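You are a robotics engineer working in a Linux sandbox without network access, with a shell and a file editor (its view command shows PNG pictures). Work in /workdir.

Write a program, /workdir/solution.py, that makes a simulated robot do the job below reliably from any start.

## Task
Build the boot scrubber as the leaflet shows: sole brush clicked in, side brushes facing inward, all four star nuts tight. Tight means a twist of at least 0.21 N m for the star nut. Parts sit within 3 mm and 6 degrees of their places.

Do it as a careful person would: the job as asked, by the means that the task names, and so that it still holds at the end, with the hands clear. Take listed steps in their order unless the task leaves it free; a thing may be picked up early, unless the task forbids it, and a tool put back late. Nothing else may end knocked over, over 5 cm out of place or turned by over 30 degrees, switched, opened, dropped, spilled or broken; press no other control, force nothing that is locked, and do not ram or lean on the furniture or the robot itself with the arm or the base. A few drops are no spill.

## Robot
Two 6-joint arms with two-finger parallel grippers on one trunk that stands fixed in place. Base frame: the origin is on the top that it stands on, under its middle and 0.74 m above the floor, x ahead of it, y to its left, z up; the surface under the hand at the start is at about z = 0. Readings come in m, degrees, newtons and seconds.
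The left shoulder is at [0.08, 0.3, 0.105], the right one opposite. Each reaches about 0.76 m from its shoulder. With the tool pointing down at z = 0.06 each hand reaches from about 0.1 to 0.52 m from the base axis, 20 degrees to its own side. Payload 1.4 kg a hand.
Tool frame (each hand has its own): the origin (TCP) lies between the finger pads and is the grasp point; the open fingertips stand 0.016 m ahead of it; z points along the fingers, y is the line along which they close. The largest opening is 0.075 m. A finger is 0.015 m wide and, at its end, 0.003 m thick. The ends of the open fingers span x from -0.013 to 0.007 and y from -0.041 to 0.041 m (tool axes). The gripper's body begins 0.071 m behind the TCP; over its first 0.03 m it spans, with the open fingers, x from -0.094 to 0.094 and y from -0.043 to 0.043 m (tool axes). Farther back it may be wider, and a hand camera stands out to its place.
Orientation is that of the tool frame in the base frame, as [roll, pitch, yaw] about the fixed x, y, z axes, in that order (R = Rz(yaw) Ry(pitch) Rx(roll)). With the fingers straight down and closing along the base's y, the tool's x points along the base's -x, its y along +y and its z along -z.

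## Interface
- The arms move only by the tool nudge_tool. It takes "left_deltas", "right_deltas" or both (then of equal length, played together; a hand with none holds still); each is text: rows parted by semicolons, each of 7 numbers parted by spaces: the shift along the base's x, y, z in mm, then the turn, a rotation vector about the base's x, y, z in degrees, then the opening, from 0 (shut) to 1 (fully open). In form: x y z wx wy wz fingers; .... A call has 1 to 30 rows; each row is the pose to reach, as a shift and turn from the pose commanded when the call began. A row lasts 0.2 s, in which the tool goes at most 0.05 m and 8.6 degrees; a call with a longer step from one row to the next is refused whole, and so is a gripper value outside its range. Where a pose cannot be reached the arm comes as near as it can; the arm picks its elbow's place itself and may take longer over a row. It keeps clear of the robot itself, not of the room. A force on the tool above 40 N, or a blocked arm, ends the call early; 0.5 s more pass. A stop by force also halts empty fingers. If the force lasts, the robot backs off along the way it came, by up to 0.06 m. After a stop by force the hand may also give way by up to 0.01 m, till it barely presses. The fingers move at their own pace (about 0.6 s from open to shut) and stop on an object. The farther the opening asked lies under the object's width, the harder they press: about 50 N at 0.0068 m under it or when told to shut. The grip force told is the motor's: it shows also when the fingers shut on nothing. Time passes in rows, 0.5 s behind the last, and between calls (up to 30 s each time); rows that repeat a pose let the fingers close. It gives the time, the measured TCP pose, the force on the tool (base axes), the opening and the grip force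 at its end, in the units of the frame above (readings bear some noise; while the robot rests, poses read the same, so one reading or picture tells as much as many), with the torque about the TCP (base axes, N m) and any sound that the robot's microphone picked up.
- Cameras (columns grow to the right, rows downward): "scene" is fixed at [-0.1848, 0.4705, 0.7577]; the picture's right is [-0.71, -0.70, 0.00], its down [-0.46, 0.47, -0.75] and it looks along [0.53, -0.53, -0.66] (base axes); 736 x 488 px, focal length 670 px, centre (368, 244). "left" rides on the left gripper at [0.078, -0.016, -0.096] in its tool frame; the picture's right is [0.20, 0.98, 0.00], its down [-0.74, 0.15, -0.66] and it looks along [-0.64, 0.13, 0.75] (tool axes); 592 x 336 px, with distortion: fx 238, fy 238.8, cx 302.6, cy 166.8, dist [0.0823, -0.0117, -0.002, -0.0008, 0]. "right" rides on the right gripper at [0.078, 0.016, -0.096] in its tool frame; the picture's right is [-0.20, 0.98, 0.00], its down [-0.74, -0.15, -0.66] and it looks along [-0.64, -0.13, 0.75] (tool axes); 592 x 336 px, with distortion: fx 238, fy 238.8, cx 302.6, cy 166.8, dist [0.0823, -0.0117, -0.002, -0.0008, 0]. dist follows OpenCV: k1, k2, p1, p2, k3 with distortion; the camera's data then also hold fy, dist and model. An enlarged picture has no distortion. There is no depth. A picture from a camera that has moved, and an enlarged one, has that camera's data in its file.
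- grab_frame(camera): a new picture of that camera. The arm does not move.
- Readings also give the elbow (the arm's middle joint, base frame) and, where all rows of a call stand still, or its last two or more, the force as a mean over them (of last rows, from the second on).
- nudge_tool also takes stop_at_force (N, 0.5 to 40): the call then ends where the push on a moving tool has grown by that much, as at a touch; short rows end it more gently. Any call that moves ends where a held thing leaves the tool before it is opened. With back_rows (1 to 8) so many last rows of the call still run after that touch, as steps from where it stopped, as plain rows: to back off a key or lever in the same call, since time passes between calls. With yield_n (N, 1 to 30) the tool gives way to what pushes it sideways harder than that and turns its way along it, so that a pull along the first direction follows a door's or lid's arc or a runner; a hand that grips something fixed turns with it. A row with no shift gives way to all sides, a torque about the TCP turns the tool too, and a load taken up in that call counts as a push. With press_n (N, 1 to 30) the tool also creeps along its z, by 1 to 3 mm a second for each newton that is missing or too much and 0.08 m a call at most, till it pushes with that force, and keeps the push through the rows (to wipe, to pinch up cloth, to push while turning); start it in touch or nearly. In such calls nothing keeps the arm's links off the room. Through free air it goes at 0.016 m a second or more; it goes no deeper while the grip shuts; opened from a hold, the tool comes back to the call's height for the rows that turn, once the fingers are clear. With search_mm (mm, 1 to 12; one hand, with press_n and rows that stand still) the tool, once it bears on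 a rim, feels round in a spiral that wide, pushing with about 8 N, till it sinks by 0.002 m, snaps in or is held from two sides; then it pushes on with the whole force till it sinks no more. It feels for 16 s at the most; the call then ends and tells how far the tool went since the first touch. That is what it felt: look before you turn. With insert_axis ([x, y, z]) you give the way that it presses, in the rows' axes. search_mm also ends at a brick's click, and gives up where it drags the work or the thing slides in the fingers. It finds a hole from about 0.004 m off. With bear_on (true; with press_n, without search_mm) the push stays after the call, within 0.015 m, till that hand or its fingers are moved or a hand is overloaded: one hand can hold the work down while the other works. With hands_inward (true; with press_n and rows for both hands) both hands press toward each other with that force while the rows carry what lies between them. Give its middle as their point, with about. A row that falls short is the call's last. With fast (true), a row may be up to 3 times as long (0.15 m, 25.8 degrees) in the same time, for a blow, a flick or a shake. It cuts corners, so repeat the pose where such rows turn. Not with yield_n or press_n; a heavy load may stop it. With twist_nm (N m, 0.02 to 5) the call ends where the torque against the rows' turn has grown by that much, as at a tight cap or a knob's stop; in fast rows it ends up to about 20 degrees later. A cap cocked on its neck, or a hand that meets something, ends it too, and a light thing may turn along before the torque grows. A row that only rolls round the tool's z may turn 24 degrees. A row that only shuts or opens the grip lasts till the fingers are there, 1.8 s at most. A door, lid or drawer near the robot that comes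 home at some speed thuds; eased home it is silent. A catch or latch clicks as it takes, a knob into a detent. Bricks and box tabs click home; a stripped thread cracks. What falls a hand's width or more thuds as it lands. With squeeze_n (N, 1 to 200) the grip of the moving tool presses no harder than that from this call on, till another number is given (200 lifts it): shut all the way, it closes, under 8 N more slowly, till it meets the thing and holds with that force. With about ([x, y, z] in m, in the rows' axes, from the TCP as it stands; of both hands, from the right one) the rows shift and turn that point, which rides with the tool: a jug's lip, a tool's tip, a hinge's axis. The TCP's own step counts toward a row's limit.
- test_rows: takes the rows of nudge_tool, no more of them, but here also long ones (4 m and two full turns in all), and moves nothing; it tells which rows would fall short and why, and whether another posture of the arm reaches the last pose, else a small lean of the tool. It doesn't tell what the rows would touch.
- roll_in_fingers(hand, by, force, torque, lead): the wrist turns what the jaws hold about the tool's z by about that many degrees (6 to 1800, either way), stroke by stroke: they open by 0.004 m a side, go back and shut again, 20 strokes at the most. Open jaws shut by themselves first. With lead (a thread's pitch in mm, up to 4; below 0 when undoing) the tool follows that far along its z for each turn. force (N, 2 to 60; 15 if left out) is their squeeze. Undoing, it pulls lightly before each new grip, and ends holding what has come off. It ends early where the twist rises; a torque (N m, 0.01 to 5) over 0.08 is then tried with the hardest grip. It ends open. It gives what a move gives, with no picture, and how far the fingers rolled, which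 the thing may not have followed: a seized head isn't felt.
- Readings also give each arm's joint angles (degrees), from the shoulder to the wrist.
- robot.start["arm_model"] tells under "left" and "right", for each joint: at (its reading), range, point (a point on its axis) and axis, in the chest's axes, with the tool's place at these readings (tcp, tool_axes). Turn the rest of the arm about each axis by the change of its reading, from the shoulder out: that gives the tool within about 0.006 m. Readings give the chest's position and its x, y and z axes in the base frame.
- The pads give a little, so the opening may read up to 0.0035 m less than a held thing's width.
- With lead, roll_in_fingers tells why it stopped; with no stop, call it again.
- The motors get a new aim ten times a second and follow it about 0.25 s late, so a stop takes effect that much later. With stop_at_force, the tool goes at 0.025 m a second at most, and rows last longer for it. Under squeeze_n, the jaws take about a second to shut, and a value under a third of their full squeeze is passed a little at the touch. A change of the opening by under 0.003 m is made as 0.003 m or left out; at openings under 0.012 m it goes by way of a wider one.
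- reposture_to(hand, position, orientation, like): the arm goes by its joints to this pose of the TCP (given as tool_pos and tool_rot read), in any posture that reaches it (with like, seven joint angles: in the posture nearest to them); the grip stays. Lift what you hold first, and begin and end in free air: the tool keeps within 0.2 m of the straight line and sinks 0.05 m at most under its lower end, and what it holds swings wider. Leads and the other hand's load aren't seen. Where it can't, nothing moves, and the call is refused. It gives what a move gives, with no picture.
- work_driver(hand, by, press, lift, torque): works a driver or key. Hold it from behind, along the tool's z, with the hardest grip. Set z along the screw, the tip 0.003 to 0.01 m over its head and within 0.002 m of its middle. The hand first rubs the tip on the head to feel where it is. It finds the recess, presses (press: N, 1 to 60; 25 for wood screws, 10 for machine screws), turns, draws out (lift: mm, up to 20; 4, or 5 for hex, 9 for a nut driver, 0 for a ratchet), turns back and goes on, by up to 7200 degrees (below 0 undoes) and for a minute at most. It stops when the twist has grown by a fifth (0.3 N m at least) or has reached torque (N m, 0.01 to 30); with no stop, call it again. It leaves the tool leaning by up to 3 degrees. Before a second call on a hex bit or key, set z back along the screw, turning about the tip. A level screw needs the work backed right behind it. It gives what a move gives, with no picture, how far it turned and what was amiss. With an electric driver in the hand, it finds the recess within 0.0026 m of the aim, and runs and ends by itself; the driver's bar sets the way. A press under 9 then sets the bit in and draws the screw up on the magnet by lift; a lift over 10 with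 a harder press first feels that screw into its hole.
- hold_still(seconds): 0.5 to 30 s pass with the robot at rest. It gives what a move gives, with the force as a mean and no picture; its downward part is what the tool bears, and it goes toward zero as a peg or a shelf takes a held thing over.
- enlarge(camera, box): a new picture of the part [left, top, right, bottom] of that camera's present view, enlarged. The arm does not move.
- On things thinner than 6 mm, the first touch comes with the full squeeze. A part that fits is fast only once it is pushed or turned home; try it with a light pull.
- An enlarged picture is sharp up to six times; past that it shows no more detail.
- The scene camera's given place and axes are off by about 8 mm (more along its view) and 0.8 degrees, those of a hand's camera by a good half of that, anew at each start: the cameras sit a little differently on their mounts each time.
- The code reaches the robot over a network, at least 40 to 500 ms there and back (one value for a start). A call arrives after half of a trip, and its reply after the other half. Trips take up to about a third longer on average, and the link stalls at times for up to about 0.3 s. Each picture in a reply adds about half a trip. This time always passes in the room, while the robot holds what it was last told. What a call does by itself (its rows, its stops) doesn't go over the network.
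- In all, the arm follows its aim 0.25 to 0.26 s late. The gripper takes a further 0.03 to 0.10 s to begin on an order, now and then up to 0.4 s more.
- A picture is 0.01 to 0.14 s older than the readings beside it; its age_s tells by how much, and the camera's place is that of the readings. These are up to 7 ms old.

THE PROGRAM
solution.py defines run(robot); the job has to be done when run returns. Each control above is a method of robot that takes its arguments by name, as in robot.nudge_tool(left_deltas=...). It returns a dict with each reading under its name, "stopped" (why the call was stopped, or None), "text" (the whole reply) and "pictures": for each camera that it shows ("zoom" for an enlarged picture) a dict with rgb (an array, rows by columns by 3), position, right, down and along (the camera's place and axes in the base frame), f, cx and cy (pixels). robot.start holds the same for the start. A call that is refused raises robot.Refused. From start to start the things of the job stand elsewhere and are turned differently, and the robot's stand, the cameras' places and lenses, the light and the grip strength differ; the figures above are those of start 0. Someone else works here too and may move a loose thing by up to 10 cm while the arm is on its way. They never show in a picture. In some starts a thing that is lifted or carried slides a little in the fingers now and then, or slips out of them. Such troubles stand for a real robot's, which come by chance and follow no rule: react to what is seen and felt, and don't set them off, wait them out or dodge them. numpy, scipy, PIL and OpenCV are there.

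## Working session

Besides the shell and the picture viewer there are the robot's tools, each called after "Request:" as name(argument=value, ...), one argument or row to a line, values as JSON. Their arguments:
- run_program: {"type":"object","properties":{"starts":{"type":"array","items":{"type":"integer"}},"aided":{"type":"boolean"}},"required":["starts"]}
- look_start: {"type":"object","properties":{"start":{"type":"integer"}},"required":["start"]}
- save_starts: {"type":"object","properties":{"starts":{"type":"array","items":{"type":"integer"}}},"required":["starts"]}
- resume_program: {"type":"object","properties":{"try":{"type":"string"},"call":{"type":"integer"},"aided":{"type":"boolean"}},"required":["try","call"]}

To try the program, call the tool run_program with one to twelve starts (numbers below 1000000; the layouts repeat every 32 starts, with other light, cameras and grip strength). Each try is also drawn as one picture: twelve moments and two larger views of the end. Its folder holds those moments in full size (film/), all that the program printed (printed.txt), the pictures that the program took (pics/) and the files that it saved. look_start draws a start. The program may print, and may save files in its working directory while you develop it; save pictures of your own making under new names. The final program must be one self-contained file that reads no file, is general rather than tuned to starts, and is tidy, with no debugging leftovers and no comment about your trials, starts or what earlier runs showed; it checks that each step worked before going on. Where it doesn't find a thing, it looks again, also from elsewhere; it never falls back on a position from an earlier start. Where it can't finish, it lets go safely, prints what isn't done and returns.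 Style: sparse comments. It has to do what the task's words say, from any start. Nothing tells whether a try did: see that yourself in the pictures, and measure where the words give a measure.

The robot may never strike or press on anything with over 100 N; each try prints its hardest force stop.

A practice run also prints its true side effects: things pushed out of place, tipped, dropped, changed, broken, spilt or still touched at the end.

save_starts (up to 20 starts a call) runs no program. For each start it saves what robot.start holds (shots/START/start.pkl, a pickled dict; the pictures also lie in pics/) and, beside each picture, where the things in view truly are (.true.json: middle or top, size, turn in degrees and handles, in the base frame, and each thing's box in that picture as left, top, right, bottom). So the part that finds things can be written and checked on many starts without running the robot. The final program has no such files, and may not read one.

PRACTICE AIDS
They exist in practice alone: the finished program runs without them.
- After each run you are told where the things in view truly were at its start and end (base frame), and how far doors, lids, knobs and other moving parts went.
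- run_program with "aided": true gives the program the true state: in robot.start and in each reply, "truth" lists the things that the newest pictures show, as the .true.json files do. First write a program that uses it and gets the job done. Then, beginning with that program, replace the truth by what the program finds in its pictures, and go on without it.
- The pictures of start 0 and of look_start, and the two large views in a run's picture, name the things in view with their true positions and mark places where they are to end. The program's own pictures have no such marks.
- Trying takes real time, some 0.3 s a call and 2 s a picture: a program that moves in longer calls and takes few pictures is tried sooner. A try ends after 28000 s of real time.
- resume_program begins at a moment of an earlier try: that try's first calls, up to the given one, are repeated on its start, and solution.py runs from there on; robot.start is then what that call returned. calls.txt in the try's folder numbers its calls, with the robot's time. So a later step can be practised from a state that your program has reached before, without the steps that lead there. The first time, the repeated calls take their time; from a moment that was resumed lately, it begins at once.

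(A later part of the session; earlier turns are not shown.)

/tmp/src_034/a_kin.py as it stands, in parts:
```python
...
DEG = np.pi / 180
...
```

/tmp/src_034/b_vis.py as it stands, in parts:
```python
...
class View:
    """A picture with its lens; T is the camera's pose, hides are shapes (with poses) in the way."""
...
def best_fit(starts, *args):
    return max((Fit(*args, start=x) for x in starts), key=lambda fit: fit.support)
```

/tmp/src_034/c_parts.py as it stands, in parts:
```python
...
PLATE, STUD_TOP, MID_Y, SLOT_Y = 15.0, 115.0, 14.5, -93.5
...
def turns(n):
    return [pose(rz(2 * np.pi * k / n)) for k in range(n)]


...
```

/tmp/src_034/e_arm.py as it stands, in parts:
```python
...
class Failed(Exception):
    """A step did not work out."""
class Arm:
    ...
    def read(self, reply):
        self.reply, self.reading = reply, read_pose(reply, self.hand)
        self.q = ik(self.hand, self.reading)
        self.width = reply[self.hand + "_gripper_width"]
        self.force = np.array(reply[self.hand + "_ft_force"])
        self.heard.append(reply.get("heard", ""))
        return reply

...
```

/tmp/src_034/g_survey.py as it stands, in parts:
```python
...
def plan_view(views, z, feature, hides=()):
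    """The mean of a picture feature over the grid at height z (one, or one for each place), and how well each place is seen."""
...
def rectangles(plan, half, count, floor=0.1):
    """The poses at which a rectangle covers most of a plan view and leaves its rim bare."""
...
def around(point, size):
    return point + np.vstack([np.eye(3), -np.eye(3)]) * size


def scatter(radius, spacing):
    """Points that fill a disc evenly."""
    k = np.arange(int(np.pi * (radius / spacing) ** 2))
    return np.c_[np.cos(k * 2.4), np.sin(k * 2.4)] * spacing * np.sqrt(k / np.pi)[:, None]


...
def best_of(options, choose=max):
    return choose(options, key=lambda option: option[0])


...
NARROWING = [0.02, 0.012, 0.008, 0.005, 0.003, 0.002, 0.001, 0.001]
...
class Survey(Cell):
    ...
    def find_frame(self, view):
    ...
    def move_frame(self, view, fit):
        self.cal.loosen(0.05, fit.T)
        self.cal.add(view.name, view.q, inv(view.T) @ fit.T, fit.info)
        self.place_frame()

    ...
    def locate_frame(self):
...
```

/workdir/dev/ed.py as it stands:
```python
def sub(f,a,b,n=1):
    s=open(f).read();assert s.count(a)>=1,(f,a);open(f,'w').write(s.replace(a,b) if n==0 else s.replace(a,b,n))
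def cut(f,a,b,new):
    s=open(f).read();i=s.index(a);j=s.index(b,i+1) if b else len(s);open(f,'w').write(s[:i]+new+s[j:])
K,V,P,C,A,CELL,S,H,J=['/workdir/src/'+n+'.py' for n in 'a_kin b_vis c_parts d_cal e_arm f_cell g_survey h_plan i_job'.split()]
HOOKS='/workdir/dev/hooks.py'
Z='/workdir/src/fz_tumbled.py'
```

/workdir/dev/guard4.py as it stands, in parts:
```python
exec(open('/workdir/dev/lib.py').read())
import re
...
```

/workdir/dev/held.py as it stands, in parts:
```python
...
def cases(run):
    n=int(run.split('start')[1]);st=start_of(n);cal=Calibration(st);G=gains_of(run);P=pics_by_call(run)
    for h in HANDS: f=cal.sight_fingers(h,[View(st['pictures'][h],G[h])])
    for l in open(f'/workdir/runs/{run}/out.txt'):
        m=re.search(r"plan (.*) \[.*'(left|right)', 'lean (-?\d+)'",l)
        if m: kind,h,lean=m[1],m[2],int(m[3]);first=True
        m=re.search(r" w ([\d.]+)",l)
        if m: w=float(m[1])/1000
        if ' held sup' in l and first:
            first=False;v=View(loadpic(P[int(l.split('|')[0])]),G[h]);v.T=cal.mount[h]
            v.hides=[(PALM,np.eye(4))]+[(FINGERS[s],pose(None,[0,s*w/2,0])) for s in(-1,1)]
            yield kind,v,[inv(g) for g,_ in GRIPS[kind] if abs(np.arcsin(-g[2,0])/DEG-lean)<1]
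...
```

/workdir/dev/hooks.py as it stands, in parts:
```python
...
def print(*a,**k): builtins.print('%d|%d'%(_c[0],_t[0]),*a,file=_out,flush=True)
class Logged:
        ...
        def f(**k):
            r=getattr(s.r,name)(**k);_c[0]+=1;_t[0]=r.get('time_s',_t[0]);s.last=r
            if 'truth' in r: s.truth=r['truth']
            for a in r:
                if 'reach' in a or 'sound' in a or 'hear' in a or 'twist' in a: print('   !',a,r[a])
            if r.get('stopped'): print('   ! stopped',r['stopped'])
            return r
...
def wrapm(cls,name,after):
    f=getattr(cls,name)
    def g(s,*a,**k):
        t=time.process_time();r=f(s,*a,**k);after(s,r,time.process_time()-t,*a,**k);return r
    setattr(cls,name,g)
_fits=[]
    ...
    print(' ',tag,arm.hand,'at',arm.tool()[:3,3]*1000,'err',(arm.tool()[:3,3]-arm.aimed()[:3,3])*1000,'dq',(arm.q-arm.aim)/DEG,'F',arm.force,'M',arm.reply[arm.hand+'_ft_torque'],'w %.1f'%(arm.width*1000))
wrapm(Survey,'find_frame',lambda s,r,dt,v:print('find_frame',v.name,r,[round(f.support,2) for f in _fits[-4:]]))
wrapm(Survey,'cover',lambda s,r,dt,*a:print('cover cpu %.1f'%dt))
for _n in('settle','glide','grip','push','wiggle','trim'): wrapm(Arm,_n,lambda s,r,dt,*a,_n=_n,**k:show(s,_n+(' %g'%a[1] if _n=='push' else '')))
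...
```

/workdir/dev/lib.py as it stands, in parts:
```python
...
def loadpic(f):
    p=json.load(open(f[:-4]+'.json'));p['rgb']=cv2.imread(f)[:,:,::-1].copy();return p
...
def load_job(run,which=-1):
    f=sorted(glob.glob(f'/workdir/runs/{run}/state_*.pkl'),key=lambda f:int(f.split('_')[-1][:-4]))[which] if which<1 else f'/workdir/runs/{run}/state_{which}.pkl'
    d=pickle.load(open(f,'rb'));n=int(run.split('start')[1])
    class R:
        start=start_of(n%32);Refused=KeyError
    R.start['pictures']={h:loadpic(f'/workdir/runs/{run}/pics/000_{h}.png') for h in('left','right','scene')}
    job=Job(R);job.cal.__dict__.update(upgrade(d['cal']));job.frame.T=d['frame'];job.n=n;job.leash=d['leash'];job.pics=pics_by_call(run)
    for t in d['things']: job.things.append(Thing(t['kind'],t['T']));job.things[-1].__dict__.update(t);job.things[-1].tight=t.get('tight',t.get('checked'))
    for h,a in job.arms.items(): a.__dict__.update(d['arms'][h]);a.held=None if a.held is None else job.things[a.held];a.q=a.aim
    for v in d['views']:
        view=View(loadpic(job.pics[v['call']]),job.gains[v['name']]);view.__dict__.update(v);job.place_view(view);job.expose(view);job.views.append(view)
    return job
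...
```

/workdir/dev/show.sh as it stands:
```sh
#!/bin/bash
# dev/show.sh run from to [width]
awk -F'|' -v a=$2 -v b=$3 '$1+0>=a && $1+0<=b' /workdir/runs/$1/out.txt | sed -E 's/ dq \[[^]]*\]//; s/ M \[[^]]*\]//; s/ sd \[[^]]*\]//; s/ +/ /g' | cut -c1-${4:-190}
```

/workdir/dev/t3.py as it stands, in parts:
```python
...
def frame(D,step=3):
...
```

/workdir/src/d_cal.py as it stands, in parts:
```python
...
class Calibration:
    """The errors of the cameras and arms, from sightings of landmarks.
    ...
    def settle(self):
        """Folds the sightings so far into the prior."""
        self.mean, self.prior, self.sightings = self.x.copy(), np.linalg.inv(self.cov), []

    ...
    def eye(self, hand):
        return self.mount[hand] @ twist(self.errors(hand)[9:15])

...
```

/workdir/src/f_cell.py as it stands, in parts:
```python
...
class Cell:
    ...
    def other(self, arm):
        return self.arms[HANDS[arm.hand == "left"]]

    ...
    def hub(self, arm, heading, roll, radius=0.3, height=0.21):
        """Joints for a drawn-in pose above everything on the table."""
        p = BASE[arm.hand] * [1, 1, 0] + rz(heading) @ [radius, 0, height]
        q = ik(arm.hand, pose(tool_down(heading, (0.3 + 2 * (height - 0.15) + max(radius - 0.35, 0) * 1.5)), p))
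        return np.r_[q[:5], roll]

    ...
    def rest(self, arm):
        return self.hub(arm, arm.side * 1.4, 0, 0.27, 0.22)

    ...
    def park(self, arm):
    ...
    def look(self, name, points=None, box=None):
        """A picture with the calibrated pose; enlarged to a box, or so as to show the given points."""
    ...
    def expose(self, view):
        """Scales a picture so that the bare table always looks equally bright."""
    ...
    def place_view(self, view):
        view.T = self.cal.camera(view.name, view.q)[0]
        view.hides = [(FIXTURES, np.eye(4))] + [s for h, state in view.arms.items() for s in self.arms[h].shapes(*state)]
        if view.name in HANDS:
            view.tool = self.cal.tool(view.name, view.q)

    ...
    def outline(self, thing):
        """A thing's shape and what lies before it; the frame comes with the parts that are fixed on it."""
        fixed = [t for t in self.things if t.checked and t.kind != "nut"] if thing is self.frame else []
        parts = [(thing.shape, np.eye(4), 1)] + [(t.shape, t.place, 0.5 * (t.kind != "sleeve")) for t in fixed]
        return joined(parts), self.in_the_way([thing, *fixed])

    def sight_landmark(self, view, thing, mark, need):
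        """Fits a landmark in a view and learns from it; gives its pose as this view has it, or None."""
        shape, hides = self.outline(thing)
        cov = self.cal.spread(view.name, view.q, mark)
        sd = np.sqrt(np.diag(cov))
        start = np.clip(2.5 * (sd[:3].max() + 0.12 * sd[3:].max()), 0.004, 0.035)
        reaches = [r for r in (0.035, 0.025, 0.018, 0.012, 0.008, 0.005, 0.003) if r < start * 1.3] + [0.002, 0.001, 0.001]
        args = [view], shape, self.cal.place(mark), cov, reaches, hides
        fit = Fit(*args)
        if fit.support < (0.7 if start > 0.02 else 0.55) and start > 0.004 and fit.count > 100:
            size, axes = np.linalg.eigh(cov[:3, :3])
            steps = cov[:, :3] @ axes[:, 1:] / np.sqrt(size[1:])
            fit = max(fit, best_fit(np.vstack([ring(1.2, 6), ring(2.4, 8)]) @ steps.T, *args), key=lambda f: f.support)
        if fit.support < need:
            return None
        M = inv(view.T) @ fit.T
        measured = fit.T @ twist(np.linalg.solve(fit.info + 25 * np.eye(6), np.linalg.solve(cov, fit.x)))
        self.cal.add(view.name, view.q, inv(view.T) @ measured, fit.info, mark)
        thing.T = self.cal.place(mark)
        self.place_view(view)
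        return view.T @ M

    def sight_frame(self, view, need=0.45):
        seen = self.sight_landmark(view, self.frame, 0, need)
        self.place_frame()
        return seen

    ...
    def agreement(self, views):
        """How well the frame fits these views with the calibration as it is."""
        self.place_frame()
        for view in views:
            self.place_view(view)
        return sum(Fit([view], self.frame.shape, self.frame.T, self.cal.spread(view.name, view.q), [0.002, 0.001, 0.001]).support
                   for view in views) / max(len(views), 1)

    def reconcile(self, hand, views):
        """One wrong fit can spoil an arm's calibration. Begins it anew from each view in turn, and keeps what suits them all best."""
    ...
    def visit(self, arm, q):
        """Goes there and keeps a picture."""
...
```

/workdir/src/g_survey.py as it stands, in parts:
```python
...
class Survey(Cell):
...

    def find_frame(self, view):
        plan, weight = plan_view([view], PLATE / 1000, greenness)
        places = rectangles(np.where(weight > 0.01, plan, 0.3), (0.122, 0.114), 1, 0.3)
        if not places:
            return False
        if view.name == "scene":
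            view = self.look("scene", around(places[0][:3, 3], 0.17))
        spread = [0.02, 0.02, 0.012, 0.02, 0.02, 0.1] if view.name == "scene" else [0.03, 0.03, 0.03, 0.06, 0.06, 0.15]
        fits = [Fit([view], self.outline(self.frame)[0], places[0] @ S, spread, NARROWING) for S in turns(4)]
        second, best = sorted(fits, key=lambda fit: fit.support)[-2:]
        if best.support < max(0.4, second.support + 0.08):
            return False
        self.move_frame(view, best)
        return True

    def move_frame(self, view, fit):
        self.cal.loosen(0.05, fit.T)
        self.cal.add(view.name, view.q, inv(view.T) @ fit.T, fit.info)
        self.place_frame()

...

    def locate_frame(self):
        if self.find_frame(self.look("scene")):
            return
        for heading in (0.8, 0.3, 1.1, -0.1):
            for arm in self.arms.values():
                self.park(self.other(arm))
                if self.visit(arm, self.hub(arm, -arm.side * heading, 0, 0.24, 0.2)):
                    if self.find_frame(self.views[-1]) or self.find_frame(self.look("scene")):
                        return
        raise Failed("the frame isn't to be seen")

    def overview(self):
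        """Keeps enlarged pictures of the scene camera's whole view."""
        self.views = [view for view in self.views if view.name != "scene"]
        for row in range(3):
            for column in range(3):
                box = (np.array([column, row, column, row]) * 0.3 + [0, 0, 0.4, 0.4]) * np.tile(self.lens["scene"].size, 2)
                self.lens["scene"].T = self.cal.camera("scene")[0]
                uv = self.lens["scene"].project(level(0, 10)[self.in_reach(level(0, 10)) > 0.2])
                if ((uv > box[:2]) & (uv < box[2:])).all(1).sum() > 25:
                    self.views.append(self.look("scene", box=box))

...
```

```bash
cd /workdir && cat > /tmp/e.py <<'E'
exec(open('/workdir/dev/ed.py').read())
cut(S,'    def find_frame(self, view):','    def move_frame','''    def find_frame(self, view):
        """Seeks the frame anywhere in a view; gives how sure the find is, the view that it was fitted in, and the fit."""
        plan, weight = plan_view([view], PLATE / 1000, greenness)
        places = rectangles(np.where(weight > 0.01, plan, 0.3), (0.122, 0.114), 1, 0.3)
        if not places:
            return 0, view, None
        starts, spread = np.pad(scatter(0.04, 0.025), ((0, 0), (0, 4))), [0.03, 0.03, 0.03, 0.06, 0.06, 0.15]
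        if view.name == "scene":
            view, starts, spread = self.look("scene", around(places[0][:3, 3], 0.17)), starts[:1], [0.02, 0.02, 0.012, 0.02, 0.02, 0.1]
        fits = [best_fit(starts, [view], self.outline(self.frame)[0], places[0] @ S, spread, NARROWING) for S in turns(4)]
        second, best = sorted(fits, key=lambda fit: fit.support)[-2:]
        return min(best.support, 0.25 + 2 * (best.support - second.support)), view, best

''')
cut(S,'    def locate_frame(self):','    def overview','''    def locate_frame(self):
        found = [self.find_frame(self.look("scene"))]
        for heading in (0.8, 0.3, 1.1, -0.1):
            for arm in self.arms.values():
                if best_of(found)[0] < 0.6:
                    self.park(self.other(arm))
                    if self.visit(arm, self.hub(arm, -arm.side * heading, 0, 0.24, 0.2)):
                        found += [self.find_frame(self.views[-1]), self.find_frame(self.look("scene"))]
        if best_of(found)[0] < 0.4:
            raise Failed("the frame isn't to be seen")
        self.move_frame(*best_of(found)[1:])

''')
sub(HOOKS,"print('find_frame',v.name,r,[round(f.support,2) for f in _fits[-4:]])","print('find_frame',v.name,'%.2f'%r[0],r[2] and '%.2f'%r[2].support,'cpu %.1f'%dt)")
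sub(HOOKS,"wrapm(Survey,'cover'","wrapm(Cell,'agreement',lambda s,r,dt,v:print('AGREE',v and v[0].name,len(v),'%.2f'%r))\nwrapm(Survey,'cover'")
E
python3 /tmp/e.py
cat > /workdir/dev/recal.py <<'E'
# replays the calibration of a run on its pictures
exec(open('/workdir/dev/lib.py').read())
import re
def replay(run):
    first=min(int(f.split('_')[-1][:-4]) for f in glob.glob(f'/workdir/runs/{run}/state_*.pkl'))
    job=load_job(run,first);old=job.cal.x.copy();job.things=[];lines=open(f'/workdir/runs/{run}/out.txt').read().split('\n')
    def view_at(call,name):
        v=View(loadpic(job.pics[call]),job.gains[name]);ref=[w for w in job.views if w.call<=call and w.name!='scene']
        v.name=name;v.call=call
        if name=='scene': v.q=None;v.arms={h:(job.rest(a),.075) for h,a in job.arms.items()} if not ref else ref[-1].arms
        else: v.q,v.arms=ref[-1].q,ref[-1].arms
        job.place_view(v);job.expose(v);return v
    fresh=Calibration(job.robot.start);fresh.mount=job.cal.mount
    for k in(18,37): fresh.cov[k:k+6,k:k+6]=np.diag(np.r_[0.0002, 0.0002, 0.0006, [0.08 * DEG] * 3] ** 2)
    fresh.settle();job.cal.__dict__.update(fresh.__dict__);job.frame.T=np.eye(4);out=[];found=[];t0=time.time()
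    for l in lines:
        m=re.match(r'(\d+)\|\d+ +(find_frame|frame|cal|STEP) (\w+) ?(\S*)',l)
        if not m: continue
        call,what,name=int(m[1]),m[2],m[3]
        if what=='STEP': break
        if what=='find_frame':
            if name=='scene' and m[4]!='True': continue
            v=view_at(call,name)
            if name=='scene': job.look=lambda *a,v=v:v;found.append(job.find_frame(view_at(call-1,name)))
            else: found.append(job.find_frame(v))
            out.append('[%s %.2f/%.2f]'%(name[0],found[-1][0],found[-1][2].support if found[-1][2] else 0))
            if m[4]=='True': job.move_frame(*best_of(found)[1:])
        elif what=='frame':
            v=view_at(call,name);r=job.sight_frame(v)
            if name!='scene': job.frame_views[name].append(v)
        else:
            a=job.agreement(job.frame_views[name]);job.reconcile(name,job.frame_views[name]);b=job.agreement(job.frame_views[name])
            out.append('%s%d %.2f'%(name[0],len(job.frame_views[name]),a)+('>%.2f'%b if abs(a-b)>.005 else ''))
    print(run,' '.join(out),'scene %.2f'%job.agreement([v]) if 0 else '','%.0fs'%(time.time()-t0),flush=True)
for r in sys.argv[1:]: replay(os.path.basename(r))
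E
nproc; (ls -d runs/034_* runs/031_start18[23] runs/028_start14[56] runs/028_start137| OMP_NUM_THREADS=1 xargs -P 4 -n 1 python3 dev/recal.py) 2>&1 | tail -40
```

```text
2
028_start146 [s 0.60/0.60] l3 0.68 r3 0.74 l7 0.69 r7 0.70  13s
028_start145 [s 0.79/0.79] l3 0.72 r3 0.73 l7 0.73 r7 0.74  16s
028_start137 [s 0.70/0.70] l3 0.77 r3 0.71 l7 0.75 r7 0.69  17s
031_start182 [s 0.81/0.81] l3 0.75 r3 0.71 l7 0.76 r7 0.67  17s
031_start183 [s 0.83/0.83] l3 0.70 r3 0.74 l7 0.71 r7 0.73  17s
034_start194 [s 0.82/0.82] l3 0.75 r3 0.73 l7 0.75 r7 0.72  16s
034_start192 [s 0.72/0.72] l3 0.71 r3 0.79 l7 0.74 r7 0.76  17s
034_start193 [s 0.81/0.81] l6 0.74 r3 0.76 l10 0.74 r7 0.77  21s
034_start195 [s 0.75/0.75] l3 0.76 r3 0.77 l7 0.78 r7 0.77  12s
034_start197 [s 0.74/0.74] l3 0.78 r3 0.72 l7 0.75 r7 0.71  13s
034_start198 [s 0.73/0.73] l3 0.75 r3 0.76 l7 0.76 r7 0.77  12s
034_start199 [s 0.71/0.71] l3 0.76 r3 0.71 l7 0.77 r7 0.71  16s
034_start200 [s 0.78/0.78] l3 0.72 r3 0.78 l7 0.73 r7 0.76  16s
034_start201 [l 0.75/0.75] l3 0.72 r3 0.75 l7 0.73 r7 0.76  19s
034_start204 [s 0.79/0.79] l3 0.72 r3 0.75 l7 0.72 r7 0.74  9s
034_start202 [l 0.68/0.68] [r 0.75/0.75] l3 0.76 r3 0.72 l7 0.73 r7 0.73  27s
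034_start203 [l 0.76/0.76] [r 0.80/0.80] l3 0.70 r7 0.77 l7 0.70 r15 0.77  25s
```

```bash
cd /workdir && sed -i 's/(0.7 if start > 0.02 else 0.55)/(0.55 if start > 0.02 else 0.55)/' src/f_cell.py && (ls -d runs/034_start193 runs/031_start183 | OMP_NUM_THREADS=1 xargs -P 2 -n 1 python3 dev/recal.py) 2>&1 | tail; sed -i 's/(0.55 if start > 0.02 else 0.55)/(0.7 if start > 0.02 else 0.55)/' src/f_cell.py; grep -n "start > 0.02" src/f_cell.py; dev/sum.sh 034 "TROUBLE" 100 | grep -v "^$" | head -70
```

```text
031_start183 [s 0.83/0.83] l3 0.70 r3 0.56>0.74 l7 0.71 r7 0.73  8s
034_start193 [s 0.81/0.81] l6 0.44>0.74 r3 0.76 l10 0.74 r7 0.77  12s
211:        if fit.support < (0.7 if start > 0.02 else 0.55) and start > 0.004 and fit.count > 100:
== 034_start192
330|787 TROUBLE the nut isn't where it was
== 034_start193
130|293 TROUBLE the sole brush doesn't click in
220|485 TROUBLE the scraper bar doesn't go in
410|901 TROUBLE the side brush doesn't go in
438|958 TROUBLE the side brush doesn't go in
454|986 TROUBLE the side brush doesn't go in
497|1074 TROUBLE the side brush isn't where it was
712|1569 TROUBLE the nut isn't where it was
847|1898 TROUBLE the nut isn't where it was
927|2068 TROUBLE the nut doesn't go in
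943|2104 TROUBLE the nut doesn't go in
968|2155 TROUBLE the nut doesn't go in
982|2187 TROUBLE the nut doesn't go in
995|2216 TROUBLE the nut doesn't go in
1013|2253 TROUBLE the nut doesn't go in
== 034_start194
== 034_start195
== 034_start197
276|591 TROUBLE left hand out of reach, approached as far as the arm can
== 034_start198
150|349 TROUBLE the scraper bar doesn't go in
523|1232 TROUBLE the nut isn't where it was
== 034_start199
137|331 TROUBLE stopped in row 9 (left hand): the held thing left the tool; the commanded pose is no
666|1657 TROUBLE the nut lies otherwise than it seemed
669|1660 TROUBLE the nut can't be gripped where it lies
708|1732 TROUBLE the nut can't be gripped where it lies
773|1883 TROUBLE the nut doesn't go in
787|1917 TROUBLE the nut doesn't go in
== 034_start200
93|198 TROUBLE stopped in row 5 (left hand): the held thing left the tool; the commanded pose is now
107|220 TROUBLE the sole brush isn't where it was
== 034_start201
307|685 TROUBLE stopped in row 10 (right hand): the held thing left the tool; the commanded pose is 
== 034_start202
== 034_start203
148|333 TROUBLE the sole brush isn't where it was
327|687 TROUBLE the sleeve isn't where it was
397|838 TROUBLE the sleeve doesn't go in
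410|864 TROUBLE the sleeve doesn't go in
428|899 TROUBLE the sleeve doesn't go in
442|928 TROUBLE the sleeve doesn't go in
491|1034 TROUBLE the sleeve doesn't go in
506|1068 TROUBLE the sleeve doesn't go in
== 034_start204
107|242 TROUBLE the sole brush isn't where it was
454|960 TROUBLE stopped in row 6 (right hand): the held thing left the tool; the commanded pose is n
644|1419 TROUBLE the nut isn't where it was
```

```bash
cd /workdir && echo 192; dev/show.sh 034_start192 322 332 150; echo 198; dev/show.sh 034_start198 143 152 150;  dev/show.sh 034_start198 512 526 150; echo 204; dev/show.sh 034_start204 632 646 150; echo 197; dev/show.sh 034_start197 268 280 150
```

```text
192
322|768 frame right sup 0.61 178 x [-0.25 0.03 0.06 -0.01 0. -0.04] 
322|768 thing side brush sup 0.83 144 x [0.62 0.34 0.78 0.39 0.2 0.13]
322|768 seat 0 off [0.7 0.19 0.78]
322|768 MISFIT side brush 1.1
322|768 STEP fetch cpu 130
322|768 PLAN nut [ 323.1 -267.34 8.56] tilt 0 seat 1 right cost 0.6 lean 10 skew 0 open 55 cpu 4.7
324|777 grip right at [ 310.03 -272.25 82.72] err [ 0.79 -1.23 4.32] F [-0.4 -0.5 0.9] w 54.6
326|777 thing nut sup 0.73 123 x [-1.27 -0.24 0.18 0.49 0.52 2.05]
327|779 grip right at [ 310.03 -272.34 82.52] err [ 0.79 -1.33 4.12] F [0.3 0.5 0.1] w 54.6
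329|787 settle right at [ 310.91 -270.84 63.27] err [-0.14 0.55 -0.52] F [ 0.4 -0.3 -0.2] w 54.6
330|787 thing nut sup 0.00 122 x [ 0. -0.01 0. 0. -0. 0.01]
330|787 TROUBLE the nut isn't where it was
331|788 grip right at [ 310.91 -270.84 63.27] err [-0.14 0.55 -0.52] F [-0.4 0.1 -0.2] w 54.6
332|789 grip right at [ 310.91 -270.75 63.37] err [-0.14 0.65 -0.42] F [-0.8 0.4 1.2] w 68.6
198
143|330 held sup 0.84 251 views 3 x [-4.8 0.17 -3.78 -0.01 0.59 0.21] cpu 0.6
144|334 settle left at [381.63 42.56 89.95] err [0.1 0.36 1.28] F [ 0.2 0.5 -2.3] w 4.7
145|334 frame left sup 0.71 348 x [-0.13 -0.02 0.06 -0.03 0.02 -0.03] 
146|334 held sup 0.83 252 views 3 x [-4.91 0.16 -4.04 -0. 0.58 0.19] cpu 0.6
147|339 glide left at [380.78 42.55 71.3 ] err [-0.6 0.23 4.37] F [ 2.4 -2.2 1.9] w 4.7
148|340 glide left at [380.5 42.14 70.34] err [-0.89 -0.17 10.41] F [ 1.5 -1.4 2.6] w 4.7
149|345 wiggle left at [380.2 41.93 70.57] err [-1.19 -0.38 10.64] F [ 0.2 0.4 -0.4] w 4.7
150|349 wiggle left at [383.25 40.56 64.95] err [ 1.86 -1.76 5.02] F [ 2.2 -2.7 -2.6] w 4.7
150|349 TROUBLE the scraper bar doesn't go in
151|350 grip left at [382.85 40.16 64.54] err [ 1.46 -2.16 4.61] F [ 0.8 -1.7 -1.5] w 4.7
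151|350 get_clear left 1
152|352 glide left at [381.79 41.98 84.89] err [ 0.4 -0.34 0.78] F [ 0.1 0.2 -2.8] w 4.7
512|1209 glide right at [ 364.73 -104.93 151.02] err [-0.17 -2.32 0.26] F [-1.6 -0.9 -0.7] w 46.2
513|1209 frame right sup 0.76 676 x [-0.34 -0.16 -0.19 0.01 -0. 0. ] 
513|1209 thing nut sup 0.48 135 x [-0.11 -0.14 1.67 -0.02 -0.07 20.14]
513|1209 seat 0 off [-0.01 0.2 1.67]
513|1209 MISFIT nut 1.7
513|1209 STEP fetch cpu 124
513|1209 PLAN nut [ 583.78 -364.61 8.96] tilt 0 seat 3 right cost 1.2 lean 25 skew 0 open 55 cpu 0.6
515|1216 grip right at [ 548.54 -363.58 75.96] err [-3.45 2.73 1.26] F [-1.5 0.5 -0.3] w 54.1
516|1216 thing board sup 0.73 31 x [-1.48 0.21 -0.01 0. 0.01 0.13]
517|1216 thing nut sup 0.75 123 x [ 1.02 -1.47 0.56 -0.26 -0.05 0.29]
518|1218 grip right at [ 548.54 -363.58 75.86] err [-3.45 2.73 1.16] F [-2. 1. -0.4] w 54.1
521|1228 settle right at [ 558.06 -367.05 61.89] err [-1.34 0.29 0.22] F [-2.3 0.5 -0.9] w 54.1
522|1228 thing nut sup 0.76 124 x [-0.32 1.57 0.13 -0.18 0.12 0.27]
523|1232 glide right at [ 580.78 -365.54 32.35] err [ 2.79 -0.79 11.34] F [ 1.6 -0.1 0.3] w 54.1
523|1232 TROUBLE the nut isn't where it was
524|1233 grip right at [ 580.69 -365.44 32.05] err [ 2.69 -0.69 11.04] F [ 0.4 -0.2 0.7] w 54.1
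525|1234 grip right at [ 580.69 -365.54 32.04] err [ 2.69 -0.79 11.03] F [-0.7 0.2 0.3] w 68.2
526|1234 frame scene sup 0.73 997 x [-0.47 0.2 0.05 -0.02 -0.02 -0.15] 
526|1234 STEP survey_again (array([ 0.58, -0.36, 0.01]),)
204
632|1396 ! stopped stopped in row 3 (right hand): the torque grew by the amount asked; the commanded pose is now the measured one
632|1396 SCREW 6 True lag 0.0 right at [ 329.86 -198.41 113.92] err [0. 0. 0.] F [2.1 1.5 2.6] w 28.1
633|1397 grip right at [ 329.26 -197.62 113.81] err [-0.59 0.78 -0.11] F [ 0.8 -0.3 0.3] w 46.0
635|1400 glide right at [ 330.74 -198.45 149.28] err [-0.18 1.56 -1.92] F [ 0.9 0.5 -0.7] w 46.0
636|1400 frame right sup 0.48 764 x [-0.68 -0.26 -0.12 -0.02 0.04 0.01] 
636|1400 thing nut sup 0.45 121 x [ 0.98 0.04 1.57 -0.04 0.04 13.52]
636|1400 seat 0 off [ 0.77 -0.63 1.57]
636|1400 MISFIT nut 1.9
636|1400 STEP fetch cpu 193
636|1400 PLAN nut [ 411.43 -339.49 8.62] tilt 0 seat 1 right cost 0.6 lean 10 skew 0 open 55 cpu 2.4
638|1410 grip right at [ 393.99 -334.69 78.63] err [-3.52 2.35 0.17] F [-2.7 0.3 -0.6] w 54.1
639|1410 thing board sup 0.80 202 x [-0.44 -0.27 -0.44 0.04 0.01 0.14]
640|1410 thing nut sup 0.71 121 x [-0.22 -0.12 0.08 0.53 0. 0.89]
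641|1412 grip right at [ 394.09 -334.7 78.73] err [-3.42 2.35 0.27] F [-1.2 -0.1 -0.3] w 54.1
643|1419 settle right at [ 400.33 -337.89 63.25] err [ 0.32 0.01 -0.51] F [-0.3 -0.3 0.2] w 54.1
644|1419 thing nut sup 0.00 120 x [-0.01 0.03 -0.01 -0. -0. -0.01]
644|1419 TROUBLE the nut isn't where it was
645|1420 grip right at [ 400.32 -338. 63.34] err [ 0.31 -0.1 -0.43] F [ 0.8 -0.4 0.4] w 54.1
646|1421 grip right at [ 400.32 -337.9 63.34] err [ 0.31 0. -0.43] F [0.8 0.2 0.3] w 68.1
197
268|577 grip left at [74.34 94. 75.87] err [0.56 0.84 0.28] F [ 0.2 -0.1 0.4] w 41.7
270|577 thing sleeve sup 0.80 129 x [-0.49 -2.03 -0.91 -0.13 0.12 0.11]
271|578 grip left at [74.25 94. 75.76] err [0.47 0.84 0.17] F [ 0. -0.5 0.6] w 41.7
274|588 settle left at [68.18 83.28 64.96] err [-0.33 0.46 1.77] F [-0.1 0.2 -0.4] w 41.7
275|588 thing sleeve sup 0.81 129 x [-0.04 -0.43 0.35 0.04 0.03 0.12]
276|591 ! left hand out of reach, approached as far as the arm can row 10 (row 10: the arm would meet the robot's body; short by 0.003 m and 0.0 degre
276|591 TROUBLE left hand out of reach, approached as far as the arm can
277|592 grip left at [56.72 64.48 37.51] err [-0. 0.1 0. ] F [1.4 0.1 1.3] w 41.7
278|593 grip left at [56.72 64.91 36.59] err [-0. 0.52 -0.92] F [0.3 0.3 0.3] w 55.8
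279|593 frame scene sup 0.65 958 x [-0.14 -0.77 0.13 0.02 -0.01 -0.03] 
279|593 STEP fetch cpu 109
279|593 PLAN sleeve [54.02 57.33 18.45] tilt 0 seat 2 right cost 7.1 lean 40 skew 0 open 28 cpu 1.3
```

```bash
cd /workdir && echo 193; dev/show.sh 034_start193 690 714 140 | grep -vE " grip " | tail -22; dev/show.sh 034_start193 715 760 140 | grep -E "SEATED|ADOPT|STEP|PLAN|EXAM|STROKES"; echo 199; dev/show.sh 034_start199 655 800 150 | grep -E "SEATED|ADOPT|STEP|PLAN|EXAM|TROUBLE|DETOUR|held|thing"
```

```text
193
695|1540 settle left at [206.66 33.76 147.94] err [ 0.07 -0.89 -0.24] F [-0.1 -0.7 1.1] w 27.9
696|1540 frame left sup 0.42 971 x [ 0.51 -0.31 -0.44 -0.06 -0.05 0.02] REJECTED
697|1540 held sup 0.64 309 views 3 x [ 2.23 -1.06 -1.38 -0.14 -0.17 0.07] cpu 0.8
698|1545 glide left at [207.1 34.53 135.05] err [ 0.5 -0.08 8.89] F [ 0.2 -1.4 5.7] w 27.9
699|1549 wiggle left at [206.96 33.33 135.14] err [ 0.36 -1.28 8.98] F [ 0.9 -0.3 3.8] w 27.9
700|1553 wiggle left at [209.32 25.97 129.47] err [ 2.72 -8.64 3.31] F [ 0.5 -2.6 1.4] w 27.9
702|1556 glide left at [198.97 42. 157.01] err [ 0.17 -1.54 -2.09] F [ 1.4 0.4 -0.7] w 41.9
703|1556 frame left sup 0.42 929 x [-0.06 -0.45 -0.25 -0.03 -0.01 0.16] REJECTED
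703|1556 thing nut sup 0.22 134 x [-0.36 -1.1 0.24 0.06 -0.01 4.24]
703|1556 seat 2 off [0.78 0.8 0.24]
703|1556 MISFIT nut inf
703|1556 STEP recheck cpu 199
712|1569 thing nut sup 0.26 121 x [-1.33 -0.95 1.6 0.13 0.05 -8.11]
712|1569 seat 2 off [1.67 0.4 1.6 ]
712|1569 MISFIT nut inf
712|1569 thing nut sup 0.18 128 x [ 0.78 -0.12 0.7 0.13 -0.09 -2. ]
712|1569 seat 2 off [-0.62 0.48 0.7 ]
712|1569 MISFIT nut inf
712|1569 thing nut sup 0.21 121 x [-0.64 -0.93 1.48 0.03 -0.03 2.12]
712|1569 seat 2 off [0.97 0.54 1.48]
712|1569 MISFIT nut inf
712|1569 TROUBLE the nut isn't where it was
715|1572 STEP survey_again (array([0.21, 0.03, 0.11]),)
741|1624 SEATED []
741|1624 ADOPT nut 1 0.29(266,23,@0) 0.28(181,-638,@0) 0.26(264,1,@0) 0.26(439,-667,@0) 0.23(202,-659,@0) 0.22(350,55,@0)
741|1624 STEP fetch cpu 210
741|1624 PLAN nut [ 558.26 -219.4 9.47] tilt 0 seat 2 right cost 1.1 lean 20 skew 0 open 55 cpu 0.8
755|1657 STEP deliver cpu 213
199
662|1643 thing nut sup 0.38 121 x [ -0.79 0.64 1.74 -0.02 -0.02 -31.18]
662|1643 STEP fetch cpu 165
662|1643 PLAN nut [ 673.44 -246.74 8.48] tilt 0 seat 1 None cpu 1.6
662|1643 DETOUR nut right cost 10.0 lean 45 skew 10 open 40 [378.02 174.75 0. ] cpu 4.2
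666|1657 thing nut sup 0.63 134 x [ 5.04 2.59 1.13 -0. -0.42 3.07]
666|1657 TROUBLE the nut lies otherwise than it seemed
669|1660 STEP fetch cpu 172
669|1660 PLAN nut [ 677.1 -242.47 9.62] tilt 0 seat 1 None cpu 1.6
669|1660 TROUBLE the nut can't be gripped where it lies
670|1660 STEP survey_again (array([ 0.68, -0.24, 0.01]),)
699|1715 SEATED []
699|1715 ADOPT nut 1 0.72(673,-248,@0) 0.38(337,-40,@0) 0.34(683,-248,@0) 0.34(668,-232,@0) 0.33(335,-57,@0) 0.32(343,6,@0)
708|1732 EXAMINE nut 0.75 [ 674.12 -245.75 9.67] tilt 1 cpu 4.4
708|1732 ADOPT nut 0.53 0.75(674,-246,@1)
708|1732 STEP fetch cpu 185
708|1732 PLAN nut [ 674.12 -245.75 9.67] tilt 0 seat 1 None cpu 1.8
708|1732 TROUBLE the nut can't be gripped where it lies
709|1732 STEP survey_again (array([ 0.67, -0.25, 0.01]),)
737|1794 SEATED []
737|1794 ADOPT nut 1 0.73(672,-246,@0) 0.34(675,-233,@0) 0.31(335,-62,@0) 0.30(685,-243,@0) 0.22(444,696,@0) 0.19(470,696,@0)
746|1813 EXAMINE nut 0.75 [ 673.45 -246.28 9.71] tilt 0 cpu 4.2
746|1813 ADOPT nut 0.53 0.75(673,-246,@0)
746|1813 STEP fetch cpu 198
746|1813 PLAN nut [ 673.45 -246.28 9.71] tilt 0 seat 1 right cost 11.8 lean -35 skew 8 open 54 cpu 1.7
750|1823 thing nut sup 0.59 119 x [-2.18 0.03 0.59 0.42 0.04 -0.59]
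754|1832 thing nut sup 0.63 118 x [ 0.66 2.12 0.62 0.21 0.13 -0.27]
760|1842 held sup 0.45 91 views 1 x [ 0.53 -0.46 3.6 0.59 -0.76 2.05] cpu 0.6
760|1842 STEP deliver cpu 201
764|1859 held sup 0.42 182 views 2 x [ 0.49 -0.62 4.08 0.27 -0.35 2.4 ] cpu 0.5
770|1869 held sup 0.43 273 views 3 x [ 0.48 -0.6 4.1 0.3 -0.38 2.42] cpu 0.5
773|1883 TROUBLE the nut doesn't go in
776|1885 STEP deliver cpu 203
779|1896 held sup 0.42 304 views 3 x [-0.07 -0.95 3.97 -1.45 1.76 2.07] cpu 0.6
784|1903 held sup 0.41 304 views 3 x [-0.01 -0.91 4.02 -1.27 1.54 1.97] cpu 0.7
787|1917 TROUBLE the nut doesn't go in
790|1919 STEP deliver cpu 206
793|1930 held sup 0.41 303 views 3 x [-0.06 -0.89 3.85 -1.26 1.53 2.08] cpu 0.5
799|1940 held sup 0.43 303 views 3 x [-0.09 -0.89 3.69 -1.3 1.6 2.2 ] cpu 0.6
```

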